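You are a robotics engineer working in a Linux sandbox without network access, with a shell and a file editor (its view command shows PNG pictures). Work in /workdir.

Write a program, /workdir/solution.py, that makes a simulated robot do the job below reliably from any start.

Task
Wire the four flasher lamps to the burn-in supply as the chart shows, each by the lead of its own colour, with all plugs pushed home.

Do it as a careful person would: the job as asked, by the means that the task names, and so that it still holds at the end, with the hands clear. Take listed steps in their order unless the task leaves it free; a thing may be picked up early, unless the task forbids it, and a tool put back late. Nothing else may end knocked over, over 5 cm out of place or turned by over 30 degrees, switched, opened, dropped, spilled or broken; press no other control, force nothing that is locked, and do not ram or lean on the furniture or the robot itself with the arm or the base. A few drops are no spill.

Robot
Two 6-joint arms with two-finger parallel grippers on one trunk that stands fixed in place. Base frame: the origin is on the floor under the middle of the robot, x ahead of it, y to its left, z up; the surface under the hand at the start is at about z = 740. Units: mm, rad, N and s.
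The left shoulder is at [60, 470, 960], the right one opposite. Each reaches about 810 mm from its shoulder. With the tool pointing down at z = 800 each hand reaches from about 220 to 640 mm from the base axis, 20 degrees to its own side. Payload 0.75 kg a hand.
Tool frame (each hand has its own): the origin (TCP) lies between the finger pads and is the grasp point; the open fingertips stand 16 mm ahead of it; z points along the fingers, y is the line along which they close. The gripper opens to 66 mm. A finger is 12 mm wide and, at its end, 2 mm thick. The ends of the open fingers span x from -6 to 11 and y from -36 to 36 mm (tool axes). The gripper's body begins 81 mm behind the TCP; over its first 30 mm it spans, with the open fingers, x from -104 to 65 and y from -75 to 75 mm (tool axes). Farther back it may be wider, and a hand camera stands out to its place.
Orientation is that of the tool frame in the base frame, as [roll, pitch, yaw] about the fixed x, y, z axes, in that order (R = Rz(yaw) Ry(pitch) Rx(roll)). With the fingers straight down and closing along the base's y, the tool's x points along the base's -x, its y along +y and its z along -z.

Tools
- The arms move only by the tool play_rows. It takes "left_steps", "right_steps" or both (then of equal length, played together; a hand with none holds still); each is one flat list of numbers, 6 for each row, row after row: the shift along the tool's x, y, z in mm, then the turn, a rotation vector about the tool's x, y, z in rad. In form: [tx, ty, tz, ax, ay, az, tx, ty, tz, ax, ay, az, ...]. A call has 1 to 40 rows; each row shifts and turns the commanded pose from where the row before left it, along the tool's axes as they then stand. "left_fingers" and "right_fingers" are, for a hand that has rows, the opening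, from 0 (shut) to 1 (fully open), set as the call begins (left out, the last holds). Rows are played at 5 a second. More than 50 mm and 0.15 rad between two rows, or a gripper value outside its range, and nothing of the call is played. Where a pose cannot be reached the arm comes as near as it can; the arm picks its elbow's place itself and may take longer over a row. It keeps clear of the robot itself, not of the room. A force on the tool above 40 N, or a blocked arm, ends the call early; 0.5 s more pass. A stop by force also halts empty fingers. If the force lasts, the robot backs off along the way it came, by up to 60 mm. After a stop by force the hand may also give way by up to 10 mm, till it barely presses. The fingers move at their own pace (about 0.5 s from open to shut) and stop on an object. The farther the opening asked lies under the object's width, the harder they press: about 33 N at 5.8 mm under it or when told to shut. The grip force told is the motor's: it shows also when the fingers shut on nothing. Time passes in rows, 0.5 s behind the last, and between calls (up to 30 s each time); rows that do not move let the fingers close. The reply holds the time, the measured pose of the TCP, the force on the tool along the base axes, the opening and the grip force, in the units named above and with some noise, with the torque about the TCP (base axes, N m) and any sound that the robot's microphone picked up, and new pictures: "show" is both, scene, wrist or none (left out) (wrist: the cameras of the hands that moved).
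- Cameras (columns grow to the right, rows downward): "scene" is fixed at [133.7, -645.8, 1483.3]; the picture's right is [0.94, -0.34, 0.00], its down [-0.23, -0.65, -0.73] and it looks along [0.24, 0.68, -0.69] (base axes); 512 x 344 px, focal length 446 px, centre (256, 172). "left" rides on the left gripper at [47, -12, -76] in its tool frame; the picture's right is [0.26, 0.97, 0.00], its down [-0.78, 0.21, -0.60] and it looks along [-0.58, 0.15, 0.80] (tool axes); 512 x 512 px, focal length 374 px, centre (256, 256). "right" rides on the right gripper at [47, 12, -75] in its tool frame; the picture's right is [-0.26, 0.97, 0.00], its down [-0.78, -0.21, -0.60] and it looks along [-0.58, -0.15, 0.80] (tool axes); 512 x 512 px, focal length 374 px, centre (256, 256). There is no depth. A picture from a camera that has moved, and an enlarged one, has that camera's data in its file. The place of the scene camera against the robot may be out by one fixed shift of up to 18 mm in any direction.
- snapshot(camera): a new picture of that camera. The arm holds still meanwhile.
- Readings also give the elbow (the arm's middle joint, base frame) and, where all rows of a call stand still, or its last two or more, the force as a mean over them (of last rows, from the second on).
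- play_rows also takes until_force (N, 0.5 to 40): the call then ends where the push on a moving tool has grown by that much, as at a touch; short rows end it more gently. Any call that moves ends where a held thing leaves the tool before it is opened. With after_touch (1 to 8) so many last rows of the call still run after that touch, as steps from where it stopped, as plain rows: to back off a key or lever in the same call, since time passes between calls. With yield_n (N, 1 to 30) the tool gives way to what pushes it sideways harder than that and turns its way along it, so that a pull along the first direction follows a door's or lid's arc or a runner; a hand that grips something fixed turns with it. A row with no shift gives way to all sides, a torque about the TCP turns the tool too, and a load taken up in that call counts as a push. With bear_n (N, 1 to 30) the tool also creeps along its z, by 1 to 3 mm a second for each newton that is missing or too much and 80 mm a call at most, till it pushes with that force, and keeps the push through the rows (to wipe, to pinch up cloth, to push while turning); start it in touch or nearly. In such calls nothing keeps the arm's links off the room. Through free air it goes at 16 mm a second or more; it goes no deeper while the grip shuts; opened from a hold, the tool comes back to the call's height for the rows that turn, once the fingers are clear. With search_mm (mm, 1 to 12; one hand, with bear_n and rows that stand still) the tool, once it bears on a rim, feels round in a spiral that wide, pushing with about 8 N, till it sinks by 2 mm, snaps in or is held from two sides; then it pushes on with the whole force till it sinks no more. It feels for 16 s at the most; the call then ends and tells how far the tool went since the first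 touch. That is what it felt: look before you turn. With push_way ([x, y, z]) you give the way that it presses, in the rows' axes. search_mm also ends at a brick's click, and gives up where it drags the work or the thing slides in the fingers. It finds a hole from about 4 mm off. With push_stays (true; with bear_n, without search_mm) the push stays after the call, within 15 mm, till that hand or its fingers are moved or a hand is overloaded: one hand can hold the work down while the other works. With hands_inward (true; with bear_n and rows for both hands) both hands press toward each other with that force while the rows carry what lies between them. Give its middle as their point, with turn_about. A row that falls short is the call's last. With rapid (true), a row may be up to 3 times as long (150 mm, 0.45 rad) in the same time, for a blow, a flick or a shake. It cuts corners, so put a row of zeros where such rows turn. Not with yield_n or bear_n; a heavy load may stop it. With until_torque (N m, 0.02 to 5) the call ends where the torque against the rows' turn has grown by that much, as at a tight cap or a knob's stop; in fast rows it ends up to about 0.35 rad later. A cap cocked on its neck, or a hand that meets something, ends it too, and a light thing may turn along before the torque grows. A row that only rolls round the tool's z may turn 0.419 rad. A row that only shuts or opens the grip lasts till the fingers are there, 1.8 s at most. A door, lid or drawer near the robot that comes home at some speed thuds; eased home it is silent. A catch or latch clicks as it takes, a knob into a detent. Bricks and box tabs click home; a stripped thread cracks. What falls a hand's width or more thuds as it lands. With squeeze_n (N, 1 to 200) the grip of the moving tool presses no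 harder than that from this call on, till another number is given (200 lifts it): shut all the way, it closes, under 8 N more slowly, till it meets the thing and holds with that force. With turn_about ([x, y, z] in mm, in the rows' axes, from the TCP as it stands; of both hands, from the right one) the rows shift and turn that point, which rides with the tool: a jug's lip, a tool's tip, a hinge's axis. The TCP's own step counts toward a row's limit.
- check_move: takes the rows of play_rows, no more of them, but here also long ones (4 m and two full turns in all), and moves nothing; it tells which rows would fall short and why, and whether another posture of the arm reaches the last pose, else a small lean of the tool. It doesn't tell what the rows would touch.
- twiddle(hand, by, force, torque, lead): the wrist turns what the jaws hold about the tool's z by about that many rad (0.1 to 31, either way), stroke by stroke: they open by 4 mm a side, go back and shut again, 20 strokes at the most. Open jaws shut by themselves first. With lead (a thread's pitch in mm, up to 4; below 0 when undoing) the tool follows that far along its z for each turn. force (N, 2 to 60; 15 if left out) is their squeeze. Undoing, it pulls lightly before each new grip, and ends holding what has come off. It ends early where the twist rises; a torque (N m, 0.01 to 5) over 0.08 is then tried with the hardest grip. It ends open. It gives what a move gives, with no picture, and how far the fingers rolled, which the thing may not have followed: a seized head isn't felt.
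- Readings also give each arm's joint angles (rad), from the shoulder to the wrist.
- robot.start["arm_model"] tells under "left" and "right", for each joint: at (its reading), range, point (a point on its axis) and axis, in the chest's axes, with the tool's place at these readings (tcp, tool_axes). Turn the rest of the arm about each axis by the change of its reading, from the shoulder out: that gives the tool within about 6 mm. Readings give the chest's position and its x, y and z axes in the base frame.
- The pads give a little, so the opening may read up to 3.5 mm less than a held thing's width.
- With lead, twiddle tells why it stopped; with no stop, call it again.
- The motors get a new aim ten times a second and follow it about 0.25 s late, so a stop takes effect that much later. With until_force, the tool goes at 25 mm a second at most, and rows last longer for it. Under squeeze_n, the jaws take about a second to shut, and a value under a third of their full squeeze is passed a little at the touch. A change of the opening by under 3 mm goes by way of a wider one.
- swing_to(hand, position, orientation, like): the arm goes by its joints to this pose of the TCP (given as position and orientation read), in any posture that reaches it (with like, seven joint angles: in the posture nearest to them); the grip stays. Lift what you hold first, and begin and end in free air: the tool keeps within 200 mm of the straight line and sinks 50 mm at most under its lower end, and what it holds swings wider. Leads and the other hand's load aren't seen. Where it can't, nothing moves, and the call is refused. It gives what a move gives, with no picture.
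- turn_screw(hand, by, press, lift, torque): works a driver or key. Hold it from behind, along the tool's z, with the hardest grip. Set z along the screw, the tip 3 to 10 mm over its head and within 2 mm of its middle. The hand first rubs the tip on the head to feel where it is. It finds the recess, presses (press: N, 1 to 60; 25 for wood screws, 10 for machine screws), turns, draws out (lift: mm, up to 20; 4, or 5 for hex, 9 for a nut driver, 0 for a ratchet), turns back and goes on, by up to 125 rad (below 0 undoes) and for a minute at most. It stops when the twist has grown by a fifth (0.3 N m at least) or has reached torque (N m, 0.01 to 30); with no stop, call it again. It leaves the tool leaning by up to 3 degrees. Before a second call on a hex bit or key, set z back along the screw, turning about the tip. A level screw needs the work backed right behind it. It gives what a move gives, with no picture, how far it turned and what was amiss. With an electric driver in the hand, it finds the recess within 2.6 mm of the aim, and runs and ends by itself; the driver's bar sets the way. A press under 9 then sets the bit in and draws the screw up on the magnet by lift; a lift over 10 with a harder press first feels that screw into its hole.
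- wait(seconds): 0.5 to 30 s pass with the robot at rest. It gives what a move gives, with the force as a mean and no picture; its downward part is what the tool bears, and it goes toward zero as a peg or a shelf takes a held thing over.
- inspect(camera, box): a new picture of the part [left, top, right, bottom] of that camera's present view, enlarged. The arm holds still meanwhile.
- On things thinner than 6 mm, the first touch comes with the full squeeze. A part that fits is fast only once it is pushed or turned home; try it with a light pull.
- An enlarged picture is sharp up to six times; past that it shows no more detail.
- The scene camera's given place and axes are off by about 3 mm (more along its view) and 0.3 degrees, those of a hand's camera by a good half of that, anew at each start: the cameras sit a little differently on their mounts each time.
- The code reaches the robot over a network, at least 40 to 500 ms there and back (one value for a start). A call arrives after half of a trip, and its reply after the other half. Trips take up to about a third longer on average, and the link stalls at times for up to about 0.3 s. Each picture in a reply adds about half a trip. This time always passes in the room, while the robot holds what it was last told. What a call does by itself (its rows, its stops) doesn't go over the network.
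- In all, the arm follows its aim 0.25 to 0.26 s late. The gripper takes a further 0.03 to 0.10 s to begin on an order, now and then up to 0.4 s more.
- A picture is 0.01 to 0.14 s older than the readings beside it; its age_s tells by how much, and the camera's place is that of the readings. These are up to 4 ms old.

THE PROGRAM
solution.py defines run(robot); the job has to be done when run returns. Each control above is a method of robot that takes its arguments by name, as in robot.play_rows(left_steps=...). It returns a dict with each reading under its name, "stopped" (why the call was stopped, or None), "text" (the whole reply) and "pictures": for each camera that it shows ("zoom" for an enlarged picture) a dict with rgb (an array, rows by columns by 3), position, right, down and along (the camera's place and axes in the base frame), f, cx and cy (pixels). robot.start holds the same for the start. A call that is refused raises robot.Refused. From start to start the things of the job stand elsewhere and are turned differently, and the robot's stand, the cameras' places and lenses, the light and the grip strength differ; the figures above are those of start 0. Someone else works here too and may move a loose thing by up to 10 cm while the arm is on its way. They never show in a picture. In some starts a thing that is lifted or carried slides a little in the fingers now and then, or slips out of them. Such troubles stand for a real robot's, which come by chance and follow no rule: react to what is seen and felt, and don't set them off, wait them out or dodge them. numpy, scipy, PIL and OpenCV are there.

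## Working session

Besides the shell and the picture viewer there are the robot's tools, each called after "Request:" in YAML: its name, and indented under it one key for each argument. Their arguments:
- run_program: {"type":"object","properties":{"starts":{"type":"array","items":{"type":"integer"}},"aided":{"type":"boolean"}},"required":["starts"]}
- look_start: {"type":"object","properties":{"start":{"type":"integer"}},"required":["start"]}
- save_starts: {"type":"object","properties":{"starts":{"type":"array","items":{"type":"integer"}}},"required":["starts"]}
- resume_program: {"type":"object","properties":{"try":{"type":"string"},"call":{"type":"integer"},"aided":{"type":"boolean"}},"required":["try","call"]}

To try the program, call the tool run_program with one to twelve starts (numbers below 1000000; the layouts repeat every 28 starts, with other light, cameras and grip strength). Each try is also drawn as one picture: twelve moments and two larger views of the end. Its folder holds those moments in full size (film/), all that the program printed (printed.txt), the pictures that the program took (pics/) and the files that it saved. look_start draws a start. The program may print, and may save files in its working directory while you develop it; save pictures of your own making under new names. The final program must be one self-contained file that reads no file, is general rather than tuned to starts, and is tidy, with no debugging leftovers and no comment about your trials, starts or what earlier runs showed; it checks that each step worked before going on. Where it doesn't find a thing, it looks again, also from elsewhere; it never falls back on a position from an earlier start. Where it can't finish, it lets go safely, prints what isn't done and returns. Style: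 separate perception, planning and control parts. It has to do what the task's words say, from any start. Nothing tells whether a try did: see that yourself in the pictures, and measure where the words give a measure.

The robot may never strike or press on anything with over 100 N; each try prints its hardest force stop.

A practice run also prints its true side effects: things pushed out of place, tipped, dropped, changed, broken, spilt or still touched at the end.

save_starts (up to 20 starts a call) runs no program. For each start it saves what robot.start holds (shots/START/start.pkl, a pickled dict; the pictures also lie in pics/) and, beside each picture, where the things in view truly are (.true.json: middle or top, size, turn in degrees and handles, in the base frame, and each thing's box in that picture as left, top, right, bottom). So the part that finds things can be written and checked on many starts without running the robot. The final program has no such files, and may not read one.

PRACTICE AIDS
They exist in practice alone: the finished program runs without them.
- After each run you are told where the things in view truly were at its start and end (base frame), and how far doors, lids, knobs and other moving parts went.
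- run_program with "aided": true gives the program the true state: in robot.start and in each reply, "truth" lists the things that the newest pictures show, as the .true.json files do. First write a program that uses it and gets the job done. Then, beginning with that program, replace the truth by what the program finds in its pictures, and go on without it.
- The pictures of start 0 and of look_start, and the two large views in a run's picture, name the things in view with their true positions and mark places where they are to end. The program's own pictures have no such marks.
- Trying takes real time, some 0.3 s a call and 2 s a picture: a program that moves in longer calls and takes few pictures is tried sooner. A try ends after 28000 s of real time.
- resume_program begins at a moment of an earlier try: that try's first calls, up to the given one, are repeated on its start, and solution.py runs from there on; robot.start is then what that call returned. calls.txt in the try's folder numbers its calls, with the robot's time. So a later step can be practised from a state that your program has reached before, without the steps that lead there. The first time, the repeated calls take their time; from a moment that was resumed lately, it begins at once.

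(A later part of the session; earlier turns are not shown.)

```bash
cd /workdir; ls; wc -l src/*.py; cat build.sh; cat solution.py | head -30; cat src/a_base.py
```

```text
__pycache__
build.sh
core.py
dev.py
devlib.py
ed.py
fitkin.py
fitkin2.py
hooks.py
kin.py
pics
runs
sfm.py
sh.py
sheet.py
shots
solution.py
src
start0
t_body.py
t_body2.py
t_body3.py
t_body4.py
t_body5.py
t_cal2.py
t_calib.py
t_f.py
t_g.py
t_h.py
t_k.py
t_lay.py
t_m.py
t_mount.py
t_o.py
t_o2.py
t_p.py
t_q.py
t_rect.py
t_s.py
t_shape.py
t_shape2.py
t_t.py
tmp
tools_sheet.py
tools_truth.py
  193 src/a_base.py
  217 src/b_calib.py
   19 src/c_colour.py
  151 src/d_plug.py
  141 src/e_fixture.py
  157 src/f_table.py
  309 src/k_plan.py
  160 src/m_arm.py
  212 src/n_skills.py
   92 src/y_job.py
 1651 total
#!/bin/bash
cd /workdir; cat src/[a-y]_*.py > core.py
import sys; sys.path.insert(0,'/workdir')
import hooks, core
from core import *
def run(robot):
    job=Job(hooks.Counting(robot)); job.sockets=survey(job.arms); job.planner=Planner({s:a.model for s,a in job.arms.items()},job.sockets); hooks.checkpoint(job)
    table,plugs=job.look(False)
    for side in SIDES:
        arm=job.arms[side]
        by=job.arms[side].model.base.p[1]
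        ys=np.arange(0,140,10)*(1 if side=='left' else -1)+by
        c=np.array([[x,y,0] for x in np.arange(-190,-100,10) for y in ys]); p=c[table.at(table.room,c).argmax()].astype(float)
        hooks.log(side,p,'err',arm.model.errors[6:9])
        for opening,tilt in ((0,0),(20,0),(20,.35)):
            P=lambda z:tool_on(Pose(p+z*UP),tilt,0,16.5)
            arm.move(P(60),opening=opening); arm.move(P(14)); arm.move(P(7)); arm.move(P(4))
            aim0=arm.aim.copy(); q0=arm.posture(P(4)); out=[]
            for z in np.arange(2,-17,-2.):
                arm.play([aim0+arm.posture(P(z))-q0],rest=2); out.append((arm.pose.to_world([0,0,16.5])[2],arm.force[2]))
            if tilt==0: hooks.keep('hover',arm.zoom(arm.pose.to_world([0,0,14]),50))
            hooks.log(opening,tilt,np.array(out)[:,0],np.array(out)[:,1].round(0)); arm.move(P(40))
        arm.withdraw()
"""Wire four flasher lamps to the burn-in supply as the chart shows.

Perception  calibrates both arms from their hand cameras, reads the chart, and finds sockets and plugs.
Planning    picks the next plug, the hand and the way to hold it.
Control     moves the soft arms under feedback, grasps, plugs in and checks every step.

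Units are mm, rad, N and s; places are in the robot's base frame.
"""
import itertools
from collections import Counter
from contextlib import suppress
from dataclasses import dataclass

import cv2
import numpy as np
from scipy import ndimage, sparse
from scipy.sparse.csgraph import dijkstra
from scipy.spatial import cKDTree
from scipy.spatial.transform import Rotation

SIDES = ("left", "right")
COLOURS = ("red", "yellow", "green", "blue")
UP = np.array([0.0, 0.0, 1.0])
TABLE_GUESS = 740.0    # the table's height in the base frame as the task gives it; the survey measures it


# ======================================================================================
# Geometry and kinematics
# ======================================================================================

def unit(v):
    v = np.asarray(v, float)
    return v / np.linalg.norm(v, axis=-1, keepdims=True)


def wrap(angle):
    return (angle + np.pi) % (2 * np.pi) - np.pi


def rot_x(a):
    c, s = np.cos(a), np.sin(a)
    return np.array([[1, 0, 0], [0, c, -s], [0, s, c]])


def rot_y(a):
    c, s = np.cos(a), np.sin(a)
    return np.array([[c, 0, s], [0, 1, 0], [-s, 0, c]])


def rot_z(a):
    c, s = np.cos(a), np.sin(a)
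    return np.array([[c, -s, 0], [s, c, 0], [0, 0, 1]])


def exp_rot(v):
    return Rotation.from_rotvec(v).as_matrix()


def log_rot(m):
    return Rotation.from_matrix(m).as_rotvec()


def heading(yaw):
    return np.array([np.cos(yaw), np.sin(yaw), 0.0])


class Pose:
    """A rigid frame: origin p and axes (the columns of R)."""

    def __init__(self, p=(0, 0, 0), R=None):
        self.p = np.array(p, float)
        self.R = np.eye(3) if R is None else np.array(R, float)

    def __mul__(self, other):
        return Pose(self.p + self.R @ other.p, self.R @ other.R)

    def inv(self):
        return Pose(-self.R.T @ self.p, self.R.T)

    def to_world(self, points):
        return np.asarray(points, float) @ self.R.T + self.p

    def to_local(self, points):
        return (np.asarray(points, float) - self.p) @ self.R

    def shifted(self, by):
        return Pose(self.p + by, self.R)

    def nudged(self, twist):
        """This frame shifted along and turned about its own axes."""
        return self * Pose(twist[:3], exp_rot(twist[3:6]))

    @property
    def yaw(self):
        return float(np.arctan2(self.R[1, 0], self.R[0, 0]))


def tool_axes(yaw, tilt, roll=0.0):
    """Fingers down and tilted forward toward the heading yaw, then rolled about that heading."""
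    return rot_z(yaw) @ rot_x(roll) @ rot_y(-tilt) @ np.diag([-1.0, 1.0, -1.0])


class Kinematics:
    """One arm: base turn, shoulder, elbow and a spherical wrist, sized from the robot's own arm model."""

    JOINTS = [0, 1, 3, 4, 5, 6]
    FRAME_EDGE = (200.0, 825.0)    # the robot's frame fills the room behind this x and under this z

    def __init__(self, model, chest):
        points, axes = np.array(model["point"])[self.JOINTS], np.array(model["axis"])[self.JOINTS]
        self.limits = np.array(model["range"])[self.JOINTS]
        self.sense = np.sign(axes[0, 2])
        self.shoulder = points[1] + np.round(chest)
        forearm = points[4] - points[2]
        self.upper = np.linalg.norm(points[2] - points[1])
        self.fore = np.linalg.norm(forearm)
        self.hand = np.linalg.norm(np.array(model["tcp"]) - points[4])
        self.crank = model["at"][3] - np.arccos(unit(points[2] - points[1]) @ unit(forearm))

    def chain(self, q):
        """The tool pose, with a point on each joint's axis and that axis."""
        s = self.sense
        turn = rot_z(s * q[0])
        fore = turn @ rot_y(q[1] + q[2])
        bend = fore @ rot_z(s * q[3]) @ rot_y(q[4])
        elbow = self.shoulder + self.upper * (turn @ rot_y(q[1] + self.crank))[:, 2]
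        wrist = elbow + self.fore * fore[:, 2]
        points = np.array([self.shoulder, self.shoulder, elbow, wrist, wrist, wrist])
        axes = np.array([s * UP, turn[:, 1], turn[:, 1], s * fore[:, 2], bend[:, 1], s * bend[:, 2]])
        return Pose(wrist + self.hand * bend[:, 2], bend @ rot_z(s * q[5])), points, axes

    def forward(self, q):
        return self.chain(q)[0]

    def jacobian(self, q, point=None):
        tool, points, axes = self.chain(q)
        return np.vstack([np.cross(axes, (tool.p if point is None else point) - points).T, axes.T])

    def inverse(self, pose):
        """Joint angles with the elbow up and the wrist bent forward; None if the pose is too far."""
        w = pose.p - self.hand * pose.R[:, 2] - self.shoulder
        cosine = (w @ w - self.upper ** 2 - self.fore ** 2) / (2 * self.upper * self.fore)
        if abs(cosine) >= 1:
            return None
        bend, azimuth = np.arccos(cosine), np.arctan2(w[1], w[0])
        lean = np.arctan2(np.hypot(w[0], w[1]), w[2]) - np.arctan2(
            self.fore * np.sin(bend), self.upper + self.fore * cosine)
        m = (rot_z(azimuth) @ rot_y(lean + bend)).T @ pose.R
        s = self.sense
        return np.array([s * azimuth, lean - self.crank, bend + self.crank, s * np.arctan2(m[1, 2], m[0, 2]),
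                         np.arccos(np.clip(m[2, 2], -1, 1)), s * np.arctan2(m[2, 1], -m[2, 0])])

    def margin(self, q):
        """How far a posture stays from joint ends, a stretched elbow and a straight wrist; below 0 is unfit."""
        if q is None:
            return -1.0
        low = np.maximum(self.limits[:, 0] + 0.08, [-np.inf, -0.9, self.crank + 0.4, -1.5, 0.3, -np.inf])
        high = np.minimum(self.limits[:, 1] - 0.08, [np.inf, np.inf, 2.65, 1.5, 2.0, np.inf])
        return float(min((q - low).min(), (high - q).min()))

    def frame_gap(self, q):
        """How far the hand stays from the robot's own frame."""
        beyond = self.forward(q).to_world(SHUT_HAND)[:, ::2] - self.FRAME_EDGE
        return float(np.linalg.norm(np.maximum(beyond, 0), axis=1).min())


def box_points(xs, ys, zs, pitch=14.0):
    """A lattice that fills a box, given by the ends of its sides."""
    lines = [np.linspace(low, high, int((high - low) / pitch) + 2) for low, high in (xs, ys, zs)]
    return np.array(list(itertools.product(*lines)))


FINGER_OUTLINE = np.array([    # z in the tool frame; the finger's back and front there; its inner and outer side
    [16, 9, -6, 0, 2], [8, 10, -9, 0, 6], [0, 11, -12, 0, 9], [-12, 13, -17, 1, 15], [-25, 16, -22, 2, 22],
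    [-38, 21, -27, 3, 26], [-50, 24, -31, 3, 28], [-72, 16, -26, 4, 28]])
PALM_POINTS = np.vstack([box_points((-28, 16), (-75, 75), (-98, -74)), box_points((-108, -30), (-28, 28), (-135, -97)),
                         box_points((30, 64), (-24, 24), (-92, -70))])
FINGERTIP = np.array([[-6, 0, 14.2], [9.5, 0, 14.2]])    # the corners with which a finger meets the table


def finger_points(opening, sign):
    """Points along the edges of one finger, in the tool frame."""
    return np.array([(x, sign * (opening / 2 + y), z) for z, back, front, inner, outer in FINGER_OUTLINE
                     for x in (back, (back + front) / 2, front) for y in (inner, outer)])


def hand_points(opening):
    return np.vstack([finger_points(opening, 1), finger_points(opening, -1), PALM_POINTS])


SHUT_HAND = hand_points(20)
```

```bash
cd /workdir; cat src/b_calib.py src/c_colour.py
```

```text
# ======================================================================================
# Perception: pictures and calibration
# ======================================================================================

def sample(image, pixels):
    return ndimage.map_coordinates(image, [pixels[..., 1], pixels[..., 0]], order=1, mode="nearest")


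def pose_of(picture):
    axes = np.array([picture["right"], picture["down"], picture["along"]]).T
    return Pose(picture["position"], Rotation.from_matrix(axes).as_matrix())


class View:
    """A picture of a hand camera, with the joint readings it was taken at and that camera's white balance."""

    def __init__(self, picture, side, q, gains):
        self.rgb, self.side, self.q, self.gains = picture["rgb"], side, q, gains
        self.f = float(picture["f"])
        self.centre = np.array([picture["cx"], picture["cy"]], float) - 0.5
        self.pose = pose_of(picture)
        self.layers = {}
        self.clear = np.ones(self.rgb.shape[:2], np.uint8)

    @property
    def grey(self):
        return self.rgb.mean(2, dtype=np.float32) / 255

    @property
    def hsv(self):
        if "hsv" not in self.layers:
            balanced = (self.rgb * (self.gains / 255)).astype(np.float32)
            self.layers["hsv"] = cv2.cvtColor(cv2.GaussianBlur(balanced, (0, 0), 0.6), cv2.COLOR_RGB2HSV)
        return self.layers["hsv"]

    def colour(self, name):
        if name not in self.layers:
            self.layers[name] = colour_share(self.hsv, name)
        return self.layers[name]

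    def drape(self, points, *images):
        """Where a grid of points shows clear of the fingers, and what these images hold there."""
        u, v = np.moveaxis(self.project(points).astype(np.float32), -1, 0)
        shown = (cv2.remap(self.clear, u, v, cv2.INTER_NEAREST) > 0) & (self.depth(points) > 20)
        return shown, *(cv2.remap(image, u, v, cv2.INTER_LINEAR, borderMode=cv2.BORDER_REPLICATE) for image in images)

    def sharpness(self, points, normal):
        """Pixels per square mm on a surface through these points."""
        offset = self.pose.p - points
        return self.f ** 2 * np.maximum(offset @ normal, 0) / np.maximum(self.depth(points), 20) ** 3

    def project(self, points):
        local = self.pose.to_local(points)
        return self.centre + self.f * local[..., :2] / np.maximum(local[..., 2:], 1e-3)

    def depth(self, points):
        return self.pose.to_local(points)[..., 2]

    def frames(self, points):
        pixels = self.project(points)
        return (self.depth(points) > 20) & np.all((pixels >= 2) & (pixels <= len(self.rgb) - 3), axis=-1)

    def sees(self, points):
        return self.frames(points) & (sample(self.clear, self.project(points)) > 0)

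    def hide(self, points):
        """Marks the outline of these points as not showing what lies behind them."""
        points = points[self.depth(points) > 8]
        if len(points):
            cv2.fillConvexPoly(self.clear, cv2.convexHull(np.int32(np.clip(self.project(points), -3e4, 3e4))), 0)

    def rays(self, pixels):
        flat = (np.asarray(pixels, float) - self.centre) / self.f
        return unit(np.concatenate([flat, np.ones_like(flat[..., :1])], -1) @ self.pose.R.T)


def intersect_rays(origins, rays):
    """The point nearest to all rays, and how well their spread fixes it."""
    across = np.eye(3) - rays[:, :, None] * rays[:, None, :]
    normal = across.sum(0)
    point = np.linalg.solve(normal + 1e-9 * np.eye(3), np.einsum("nij,nj->i", across, origins))
    return point, np.linalg.eigvalsh(normal)[0] / len(rays)


class ArmModel:
    """Maps motor readings to true poses: an offset for each joint and a small error of the camera's mount.

    The poses are in the frame in which the robot's base has the pose self.base.
    """

    def __init__(self, kinematics, mount):
        self.kin, self.mount = kinematics, mount
        self.errors = np.zeros(12)
        self.base = Pose()

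    def tool(self, q):
        return self.base * self.kin.forward(q + self.errors[:6])

    def camera(self, q):
        return (self.tool(q) * self.mount).nudged(self.errors[6:])

    def joints_for(self, tool):
        """The readings at which the tool truly has this pose; None if it is out of reach."""
        q = self.kin.inverse(self.base.inv() * tool)
        return None if q is None else q - self.errors[:6]

    def margin(self, tool):
        """The posture's margin for this pose, with each 60 mm that the hand has to spare at the frame as a rad."""
        q = self.joints_for(tool)
        margin = self.kin.margin(q)
        near_frame = margin > 0 and self.base.to_local(tool.p)[0] < self.kin.FRAME_EDGE[0] + 130
        return min(margin, (self.kin.frame_gap(q) - 6) / 60) if near_frame else margin

    def torques(self, q, point, force):
        """The joint torques, in N m, with which a point of the hand pushes with this force."""
        return self.kin.jacobian(q + self.errors[:6], self.base.to_local(point))[:3].T @ (force @ self.base.R) / 1000


def feature_tracks(views):
    """Points of the room seen in three or more views, each as {view index: pixel}."""
    sift = cv2.SIFT_create(900, contrastThreshold=0.02)
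    features = []
    for view in views:
        grey = cv2.normalize(cv2.cvtColor(view.rgb, cv2.COLOR_RGB2GRAY), None, 0, 255, cv2.NORM_MINMAX)
        keys, words = sift.detectAndCompute(grey, view.clear)
        words = np.zeros((0, 128), np.float32) if words is None else words
        features.append((np.array([k.pt for k in keys]).reshape(-1, 2) - 0.25,
                         np.sqrt(words / (words.sum(1, keepdims=True) + 1e-6))))
    links = []
    for i, j in itertools.combinations(range(len(views)), 2):
        (pixels_i, words_i), (pixels_j, words_j) = features[i], features[j]
        if min(len(words_i), len(words_j)) < 20:
            continue
        distance = np.sqrt(np.maximum(2 - 2 * words_i @ words_j.T, 0))
        best, two = distance.argmin(1), np.partition(distance, 1, axis=1)
        a = np.flatnonzero((two[:, 0] < 0.75 * two[:, 1]) & (distance.argmin(0)[best] == np.arange(len(best))))
        b = best[a]
        if len(a) < 18:
            continue
        _, fits = cv2.findEssentialMat((pixels_i[a] - views[i].centre) / views[i].f,
                                       (pixels_j[b] - views[j].centre) / views[j].f,
                                       np.eye(3), cv2.USAC_MAGSAC, 0.999, 0.8 / views[i].f)
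        if fits is not None and fits.sum() >= 14:
            links += [(distance[m, n], (i, m), (j, n)) for m, n in zip(a[fits.ravel() > 0], b[fits.ravel() > 0])]
    track_of = {}
    for _, a, b in sorted(links):
        first, second = track_of.setdefault(a, dict([a])), track_of.setdefault(b, dict([b]))
        if first is not second and not first.keys() & second.keys():
            first.update(second)
            track_of.update((member, first) for member in second.items())
    tracks = {id(track): track for track in track_of.values() if len(track) >= 3}
    return [{i: features[i][0][m] for i, m in track.items()} for track in tracks.values()]


def calibrate(models, views, tracks):
    """Bundle adjustment of both arm models.

    Sets each model's errors and each view's pose. Returns the points of the room,
    and for each view the number of points that fit it.
    """
    points, rows = [], []
    for track in tracks:
        origins = np.array([views[i].pose.p for i in track])
        rays = np.array([views[i].rays(pixel) for i, pixel in track.items()])
        point, spread = intersect_rays(origins, rays)
        if spread > 0.004 and np.all(np.sum(unit(point - origins) * rays, 1) > np.cos(0.16)):
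            rows += [(i, len(points), *((pixel - views[i].centre) / views[i].f)) for i, pixel in track.items()]
            points.append(point)
    if len(points) < 30:
        return np.zeros((0, 3)), np.zeros(len(views))
    points, rows = np.array(points), np.array(rows)
    cam, pt, seen = rows[:, 0].astype(int), rows[:, 1].astype(int), rows[:, 2:]
    arm = np.array([SIDES.index(view.side) for view in views])
    f = views[0].f

    # Unknowns: 12 errors per arm, and a small play of each view.
    prior = np.concatenate([np.tile([0.02, 0.01, 0.02, 0.08, 0.05, 0.08, 4, 4, 4, 0.004, 0.004, 0.004], 2),
                            np.tile([0.3, 0.3, 0.3, 0.001, 0.001, 0.001], len(views))]) / 0.4
    size = len(prior)
    x = np.concatenate([models[side].errors for side in SIDES] + [np.zeros(size - 24)])
    columns = np.hstack([12 * arm[cam, None] + np.arange(12), 24 + 6 * cam[:, None] + np.arange(6),
                         size + 3 * pt[:, None] + np.arange(3)])
    for step in range(28):
        for k, side in enumerate(SIDES):
            models[side].errors = x[12 * k:12 * k + 12].copy()
        by_joint = []
        for i, view in enumerate(views):
            model = models[view.side]
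            view.pose = model.camera(view.q).nudged(x[24 + 6 * i:30 + 6 * i])
            jac = model.kin.jacobian(view.q + model.errors[:6], view.pose.p)
            by_joint.append(np.vstack([view.pose.R.T @ jac[:3], view.pose.R.T @ jac[3:]]))
        axes = np.array([view.pose.R for view in views])[cam]
        local = np.einsum("nji,nj->ni", axes, points[pt] - np.array([view.pose.p for view in views])[cam])
        local[:, 2] = np.maximum(local[:, 2], 20)
        flat = local[:, :2] / local[:, 2:]
        error = f * (flat - seen)
        miss = np.linalg.norm(error, axis=1)
        weight = 1 / np.sqrt(1 + (miss / max(0.5, 25 * 0.75 ** step)) ** 2)
        by_local = np.concatenate([np.broadcast_to(np.eye(2), (len(cam), 2, 2)), -flat[:, :, None]], 2)
        by_local = by_local * (f / local[:, 2])[:, None, None]
        by_view = np.concatenate([-by_local, np.cross(by_local, local[:, None, :])], 2)
        blocks = np.concatenate([by_view @ np.array(by_joint)[cam], by_view, by_view,
                                 by_local @ axes.transpose(0, 2, 1)], 2) * weight[:, None, None]
        jac = sparse.csr_matrix((blocks.ravel(), (np.repeat(np.arange(2 * len(cam)), 21),
                                                  np.repeat(columns, 2, 0).ravel())))
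        normal, slope = (jac.T @ jac).tocsr(), -jac.T @ (error * weight[:, None]).ravel()
        own = (normal[size:, size:] + 1e-4 * sparse.eye(points.size)).tobsr((3, 3))
        own_inverse = sparse.bsr_matrix((np.linalg.inv(own.data), own.indices, own.indptr), own.shape).tocsr()
        coupling = normal[:size, size:]
        reduced = (normal[:size, :size] - coupling @ own_inverse @ coupling.T).toarray() + np.diag(prior ** -2)
        change = np.linalg.solve(reduced, slope[:size] - x / prior ** 2 - coupling @ (own_inverse @ slope[size:]))
        points += (own_inverse @ (slope[size:] - coupling.T @ change)).reshape(-1, 3)
        x += change
    fits = miss < 1.0
    return points[np.bincount(pt, fits) >= 3], np.bincount(cam, fits, len(views))


HUES = {"red": (0, 20), "yellow": (48, 20), "green": (135, 38), "blue": (222, 22)}    # middle and half-width, degrees


def white_gains(pictures):
    """Channel gains that make the brightest unclipped surface, the chart's paper, white."""
    pixels = np.concatenate([rgb[::4, ::4].reshape(-1, 3) for rgb in pictures]).astype(float)
    pixels = pixels[pixels.max(1) < 250]
    paper = np.median(pixels[pixels.min(1) >= np.percentile(pixels.min(1), 94)], 0)
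    return (paper.mean() / paper).astype(np.float32)


def colour_share(hsv, colour):
    """From 0 to 1, how surely each pixel shows a lead's colour."""
    middle, half = HUES[colour]
    off = np.abs((hsv[..., 0] - middle + 180) % 360 - 180)
    strength = hsv[..., 1] * hsv[..., 2] / (hsv[..., 2] + 0.05)
    return np.clip((half + 6 - off) / 12, 0, 1) * np.clip((strength - 0.22) / 0.36, 0, 1)
```

```bash
cd /workdir; cat src/d_plug.py src/f_table.py
```

```text
# ======================================================================================
# Perception: plugs
# ======================================================================================
# A plug's frame lies in the middle of the body's front face, with x along the pin and z through a flat side.

PLUG_HALF, PLUG_BODY, PLUG_TAPER, PLUG_BOOT, PIN = 6.0, 21.6, 25.8, 37.0, 9.4
PIN_TIP = np.array([PIN, 0.0, 0.0])
CABLE_RADIUS = 2.2
FRINGE = 0.3    # about how far a coloured area's edge shows inside or outside the true outline
GRIP_BACK = 16.0    # how far behind its front face the body is gripped


def section(x, half, radius):
    """Points round a square with rounded corners, across the plug's axis at x."""
    return [(x, a * (half - radius + radius * np.cos(t)), b * (half - radius + radius * np.sin(t)))
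            for a in (-1, 1) for b in (-1, 1) for t in np.linspace(0, np.pi / 2, 5)]


BODY_POINTS = np.array(section(0, 5.4, 2.45) + section(-0.8, PLUG_HALF, 2.65) + section(-PLUG_BODY, PLUG_HALF, 2.65)
                       + section(-PLUG_TAPER, 4.8, 3.1))
BOOT_POINTS = np.array(section(-PLUG_TAPER, 3.75, 3.75) + section(-PLUG_BOOT, 2.5, 2.5))
PIN_POINTS = np.array(section(0, 2.75, 2.75) + section(PIN - 2.4, 2.75, 2.75) + section(PIN, 1.6, 1.6))


def hull_of(view, pose, points):
    """The corners of a convex part's outline: their indices and pixels."""
    pixels = view.project(pose.to_world(points))
    order = cv2.convexHull(pixels.astype(np.float32), returnPoints=False).ravel()
    return order, pixels[order]


def outline_of(view, pose, points, spacing=0.7):
    """Samples along a convex part's outline: where they are on the part, and the outward normals in the picture."""
    order, corners = hull_of(view, pose, points)
    edges = np.roll(corners, -1, 0) - corners
    lengths = np.linalg.norm(edges, axis=1) + 1e-9
    ends = np.cumsum(lengths)
    places = np.arange(0, ends[-1], spacing * view.f / max(view.depth(pose.p), 20))
    edge = np.searchsorted(ends, places)
    share = (1 - (ends[edge] - places) / lengths[edge])[:, None]
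    samples = points[order[edge]] * (1 - share) + points[np.roll(order, -1)[edge]] * share
    normals = edges[edge, ::-1] * [1, -1] / lengths[edge, None]
    inward = np.sum(normals * (corners[edge] - corners.mean(0)), 1) < 0
    return samples, np.where(inward[:, None], -normals, normals)


def plug_outline(view, pose):
    """Outline samples of the coloured body and boot, without those that lie on another part."""
    parts = (BODY_POINTS, BOOT_POINTS, PIN_POINTS)
    hulls = [hull_of(view, pose, part)[1].astype(np.float32) for part in parts]
    per_mm = view.f / max(view.depth(pose.p), 20)
    from_front = pose.to_local(view.pose.p)[0] > 0
    found = []
    for k, covers in ((0, (1, 2) if from_front else (1,)), (1, (0,))):
        samples, normals = outline_of(view, pose, parts[k])
        pixels = view.project(pose.to_world(samples))
        keep = [all(cv2.pointPolygonTest(hulls[c], tuple(pixel), True) < -0.4 * per_mm for c in covers)
                for pixel in pixels.tolist()]
        keep = np.array(keep) & (samples[:, 0] > 1.5 - PLUG_BOOT) & view.frames(pose.to_world(samples))
        found.append(np.hstack([samples, normals])[keep])
    found = np.vstack(found)
    return found[:, :3], found[:, 3:]


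def find_edges(image, pixels, normals, reach, width):
    """Along each normal, the offset and the height of the best step from high inside to low outside."""
    pitch = width / 3
    count = int(np.ceil(reach / pitch))
    offsets = np.arange(-count - 4, count + 5) * pitch
    profiles = sample(image, pixels[:, None] + normals[:, None] * offsets[:, None])
    steps = ndimage.correlate1d(profiles, np.array([1, 1, 1, 0, -1, -1, -1]) / 3, axis=1)[:, 3:-3]
    offsets = offsets[3:-3]
    best = np.argmax((steps * (1 - 0.4 * (offsets / offsets[-1]) ** 2))[:, 1:-1], 1) + 1
    a, b, c = (steps[np.arange(len(best)), best + k] for k in (-1, 0, 1))
    shift = np.clip(0.5 * (c - a) / np.maximum(2 * b - a - c, 1e-6), -1, 1)
    return offsets[best] + shift * pitch, b


def fit_plug(views, colour, guess, spread, shown=None):
    """Fits a plug's outline in some pictures.

    It may lie about spread (mm and rad, along and about its own axes) from the guess. shown picks the outline's
    samples that count; without it, all do that are clear of the fingers.
    Returns the pose and the share of the outline that meets an edge.
    """
    x, spread, share = np.zeros(7), np.array([*spread, FRINGE]), 0.0
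    for reach in (6, 4, 3, 2, 1.5, 1, 0.7):
        pose, edges = guess.nudged(x), []
        for view in views:
            if view.depth(pose.p) < 50:
                continue
            samples, normals = plug_outline(view, pose)
            keep = shown(samples) if shown else view.sees(pose.to_world(samples))
            samples, normals = samples[keep], normals[keep]
            if len(samples) < 30:
                continue
            per_mm = view.f / view.depth(pose.p)
            pixels = view.project(pose.to_world(samples))
            offset, height = find_edges(view.colour(colour), pixels, normals, reach * per_mm + 1,
                                        max(1.5, 0.3 * reach * per_mm))
            edges.append((view, samples, normals, pixels + offset[:, None] * normals,
                          np.clip(height / 0.4 - 0.3, 0, 1), per_mm))
        if not edges:
            return guess, 0.0

        def misses(values):
            at = guess.nudged(values)
            return np.concatenate([np.sum((view.project(at.to_world(samples)) - targets) * normals, 1) / per_mm
                                   for view, samples, normals, targets, _, per_mm in edges]) + values[6]

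        trust = np.concatenate([edge[4] for edge in edges])
        grain = np.concatenate([np.full(len(edge[4]), 0.1 + 0.35 / edge[5]) for edge in edges])
        for _ in range(3):
            miss = misses(x)
            jac = np.array([(misses(x + d) - miss) for d in np.diag(spread) * 0.01]).T / 0.01
            weight = trust / (grain ** 2 + (0.15 * reach) ** 2 + miss ** 2) / 8
            x += spread * np.linalg.solve(jac.T @ (jac * weight[:, None]) + np.eye(7),
                                          -jac.T @ (weight * miss) - x / spread)
        share = float(np.mean(trust * (np.abs(misses(x)) < 0.25 + 2 * grain)))
    return guess.nudged(x), share


def fit_lying_plug(views, colour, guess):
    return fit_plug(views, colour, guess, (5, 5, 1.5, 0.25, 0.08, 0.2))


def fit_held_plug(view, colour, guess, askew):
    """The plug between the fingers, which may have slid or tipped, or be askew: held by two of its edges.

    The finger near the camera hides one side. The pose leaves out the turn about the pin.
    """
    far_side = 1 if view.side == "left" else -1
    best = (guess, 0.0)
    for slid, sunk, tipped in itertools.product((0, -7, 7), (0, -5, 5), (0, -0.3, 0.3)):
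        for twist in (-0.6, 0.6) if askew else (0,):
            start = guess * Pose([slid - GRIP_BACK, 0, sunk], rot_y(tipped) @ rot_x(twist)) * Pose([GRIP_BACK, 0, 0])
            pose, share = fit_plug([view], colour, start, (4, 2, 4, 0.15 if askew else 0.02, 0.12, 0.025),
                                   lambda samples: (far_side * (samples @ rot_x(twist)[1]) > -3) | (samples[:, 0] < -23))
            if share > best[1]:
                best = (Pose(pose.p, aligned(guess.R, pose.R[:, 0])), share)
        if best[1] > 0.65:
            break
    return best


def aligned(axes, along):
    """These axes after the least turn that lays their x along a direction."""
    across = unit(np.cross(axes[:, 2], along))
    return np.array([along, across, np.cross(along, across)]).T


# ======================================================================================
# Perception: the leads on the table
# ======================================================================================

@dataclass(eq=False)
class Plug:
    """A loose plug. With no share of its outline seen, it only stands for one, at the end of its cable."""
    colour: str
    pose: Pose
    share: float = 0.0


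def patch(xs, ys):
    """Points that fill a level rectangle."""
    return box_points(xs, ys, (0, 0), 3.0)[::2]


def both_sides(xs, ys):
    return np.vstack([patch(xs, ys), patch(xs, ys) * [1, -1, 1]])


def shows_empty(views, socket):
    """Whether these views show no plug before a socket."""
    points = socket.point + patch((-22, -4), (-3, 3))
    shares = [sample(view.colour(socket.colour), view.project(points)).mean()
              for view in views if view.sees(points).all()]
    return max(shares, default=1.0) < 0.2


def seated_plug(views, socket):
    """The plug in a socket as these views show it: its pose, and the share of its outline that fits."""
    return fit_plug(views, socket.colour, Pose(socket.point, rot_x(socket.roll)), (4, 1.5, 1.5, 0.3, 0.05, 0.05))


def find_cable(view, colour, place):
    """A place on a cable, shifted across it to where a close view shows it; None if that shows no cable there."""
    x, y = np.meshgrid(np.arange(-5, 6.0), np.arange(-10, 10.1, 0.5))
    shares = sample(view.colour(colour), view.project(place.to_world(np.stack([x, y, 0 * x], -1)))).mean(1)
    shares = ndimage.gaussian_filter1d(shares, 3)
    return place * Pose([0, y[shares.argmax(), 0], 0]) if shares.max() > 0.35 else None


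def tape_marks(layer):
    """Where a colour forms a band across the table that is wider than a cable, as the tape round the bay does."""
    wide = ndimage.maximum_filter(ndimage.minimum_filter(layer, 6), 5)
    return ndimage.maximum_filter(ndimage.uniform_filter(wide, (161, 1)) > 0.45, (169, 9))


class Table:
    """A plan of the table in the bench frame, a pixel to the mm, with a layer for each lead's colour."""

    CORNER, SIZE = np.array([-380, -520]), (392, 1040)

    def __init__(self, views, sockets):
        self.views = views
        for view, socket in itertools.product(views, sockets):
            if socket.filled:
                view.hide(socket.point + box_points((-PLUG_BOOT, 0), (-9, 9), (-9, 9)))
        x, y = np.indices(self.SIZE) + self.CORNER[:, None, None]
        self.grid = np.stack([x, y, np.full(self.SIZE, PLUG_HALF)], -1)
        self.bay = (x < -12) & (np.abs(y) < 360)
        layers, self.seen = mosaic(views, self.grid, UP, lambda view: [view.colour(c) for c in COLOURS])
        self.unmarked = np.array([~tape_marks(layer) for layer in layers])
        layers = layers * self.unmarked
        self.layers = dict(zip(COLOURS, layers))
        cables = np.clip(ndimage.uniform_filter(layers, (0, 3, 3)) / 0.35, 0, 1)    # thin things show paler
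        self.cables = dict(zip(COLOURS, cables))
        self.room = ndimage.distance_transform_edt(self.seen & (cables.max(0) < 0.4))

    def at(self, image, points):
        cells = np.clip(np.rint(points[..., :2] - self.CORNER).astype(int), 0, np.array(self.SIZE) - 1)
        return image[cells[..., 0], cells[..., 1]]

    def plug_guesses(self, colour):
        """Poses where a block of this colour has a thin tail, and bare table ahead and at its sides."""
        layer = ndimage.uniform_filter(self.layers[colour], 3)
        middles = self.grid[::2, ::2][ndimage.uniform_filter(layer, 7)[::2, ::2] > 0.55]
        body, tail = patch((-10, 10), (-4, 4)), patch((-32, -14), (-1, 1))
        bare = patch((17, 22), (-4, 4)), both_sides((-10, 10), (11, 14)), both_sides((-30, -22), (6, 9))
        yaws, scores = np.linspace(-np.pi, np.pi, 36, endpoint=False), []
        for yaw in yaws:
            body_share, tail_share, *spilt = (self.at(layer, middles[:, None] + part @ rot_z(yaw).T).mean(1)
                                              for part in (body, tail, *bare))
            scores.append(0.7 * body_share + 0.3 * tail_share - np.max(spilt, 0))
        scores = np.array(scores)
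        for _ in range(5):
            if scores.size == 0 or scores.max() < 0.4:
                return
            turn, place = np.unravel_index(scores.argmax(), scores.shape)
            yield Pose(middles[place] + 12 * heading(yaws[turn]), rot_z(yaws[turn]))
            alike = np.cos(yaws - yaws[turn]) > -0.5
            scores[np.ix_(alike, np.linalg.norm(middles - middles[place], axis=1) < 16)] = 0

    def plugs(self, colour, count, phantoms):
        """Up to so many loose plugs of a colour, the surest first, but for those known as phantoms."""
        fits = [Plug(colour, *fit_lying_plug(self.views, colour, guess)) for guess in self.plug_guesses(colour)]
        found, spine = [], patch((-PLUG_TAPER, 0), (0, 0))
        for plug in sorted(fits, key=lambda fit: -fit.share):
            apart = [np.linalg.norm(other.pose.to_world(spine)[:, None] - plug.pose.to_world(spine), axis=2).min()
                     for other in found + [other for other in phantoms if other.colour == colour]]
            if plug.share > 0.45 and min(apart, default=np.inf) > 8:
                found.append(plug)
        return found[:count]

    def cable_behind(self, plug):
        """Poses along a plug's cable, 10 mm apart and facing the plug, as far as it can be followed."""
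        point, yaw = plug.pose.to_world([-PLUG_BOOT, 0, 0]) * [1, 1, 0], plug.pose.yaw
        for _ in range(10):
            yaws = yaw + np.linspace(-0.7, 0.7, 15)
            probes = point - np.array([heading(y) for y in yaws])[:, None] * np.arange(4, 18, 2)[:, None]
            shares = self.at(self.cables[plug.colour], probes).mean(1) - 0.15 * np.abs(yaws - yaw)
            if shares.max() < 0.3:
                return
            yaw = yaws[shares.argmax()]
            point = point - 10 * heading(yaw)
            yield Pose(point + CABLE_RADIUS * UP, rot_z(yaw))

    def loose_end(self, colour, known_end):
        """A stand-in for a plug that doesn't show, where its cable ends that comes from the known end; or None."""
        cells = self.grid[::3, ::3][(self.bay & (self.cables[colour] > 0.4))[::3, ::3]]
        if len(cells) < 20:
            return None
        tree = cKDTree(cells)
        graph = tree.sparse_distance_matrix(tree, 24, output_type="coo_matrix").tocsr()
        start = tree.query(np.median(cells, 0) if known_end is None else known_end)[1]
        lengths, before = dijkstra(graph.power(2), indices=start, return_predecessors=True)
        end = back = np.argmax(np.where(np.isfinite(lengths), lengths, -1))
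        while before[back] >= 0 and np.linalg.norm(cells[end] - cells[back]) < 25:
            back = before[back]
        if back == end:
            return None
        x, y, _ = cells[end] - cells[back]
        return Plug(colour, Pose(cells[end], rot_z(np.arctan2(y, x))) * Pose([PLUG_BOOT - 5, 0, 0]))

    def overlaps(self):
        """The pairs (lower, upper) of leads where the upper one's colour shows in a gap of the lower one's."""
        ways = np.array([heading(yaw) for yaw in np.linspace(0, np.pi, 12, endpoint=False)])
        counts = Counter()
        for view in self.views:
            shown, *layers = view.drape(self.grid, *[view.colour(c) for c in COLOURS])
            masks = shown & self.bay & self.unmarked & (layers >= np.maximum(np.max(layers, 0), 0.1))
            masks = ndimage.binary_opening(masks, np.ones((1, 2, 2)))
            for lower, upper in itertools.permutations(range(len(COLOURS)), 2):
                apart = masks[lower] & ~ndimage.maximum_filter(masks[upper], 5)
                points = self.grid[masks[upper] & ndimage.maximum_filter(apart, 25)][:, None]
                spanned = [np.all([self.at(apart, points + way * ways) for way in (-gap - 6, -gap, gap, gap + 6)], 0)
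                           for gap in (7, 11, 16)]
                counts[COLOURS[lower], COLOURS[upper]] += int(np.any(spanned, (0, 2)).sum())
        log('overlaps', {a[0] + '<' + b[0]: n for (a, b), n in counts.items() if n})
        return {pair for pair, count in counts.items() if count >= max(8, counts[pair[::-1]] / 3)}

    def crossing(self, colour, place):
        """From 0 to 1, how much of other leads lies where the fingers would shut on this place."""
        points = place.to_world(patch((-10, 10), (-13, 13)))
        return min(1.0, 4 * sum(float(self.at(self.cables[c], points).mean()) for c in COLOURS if c != colour))
```

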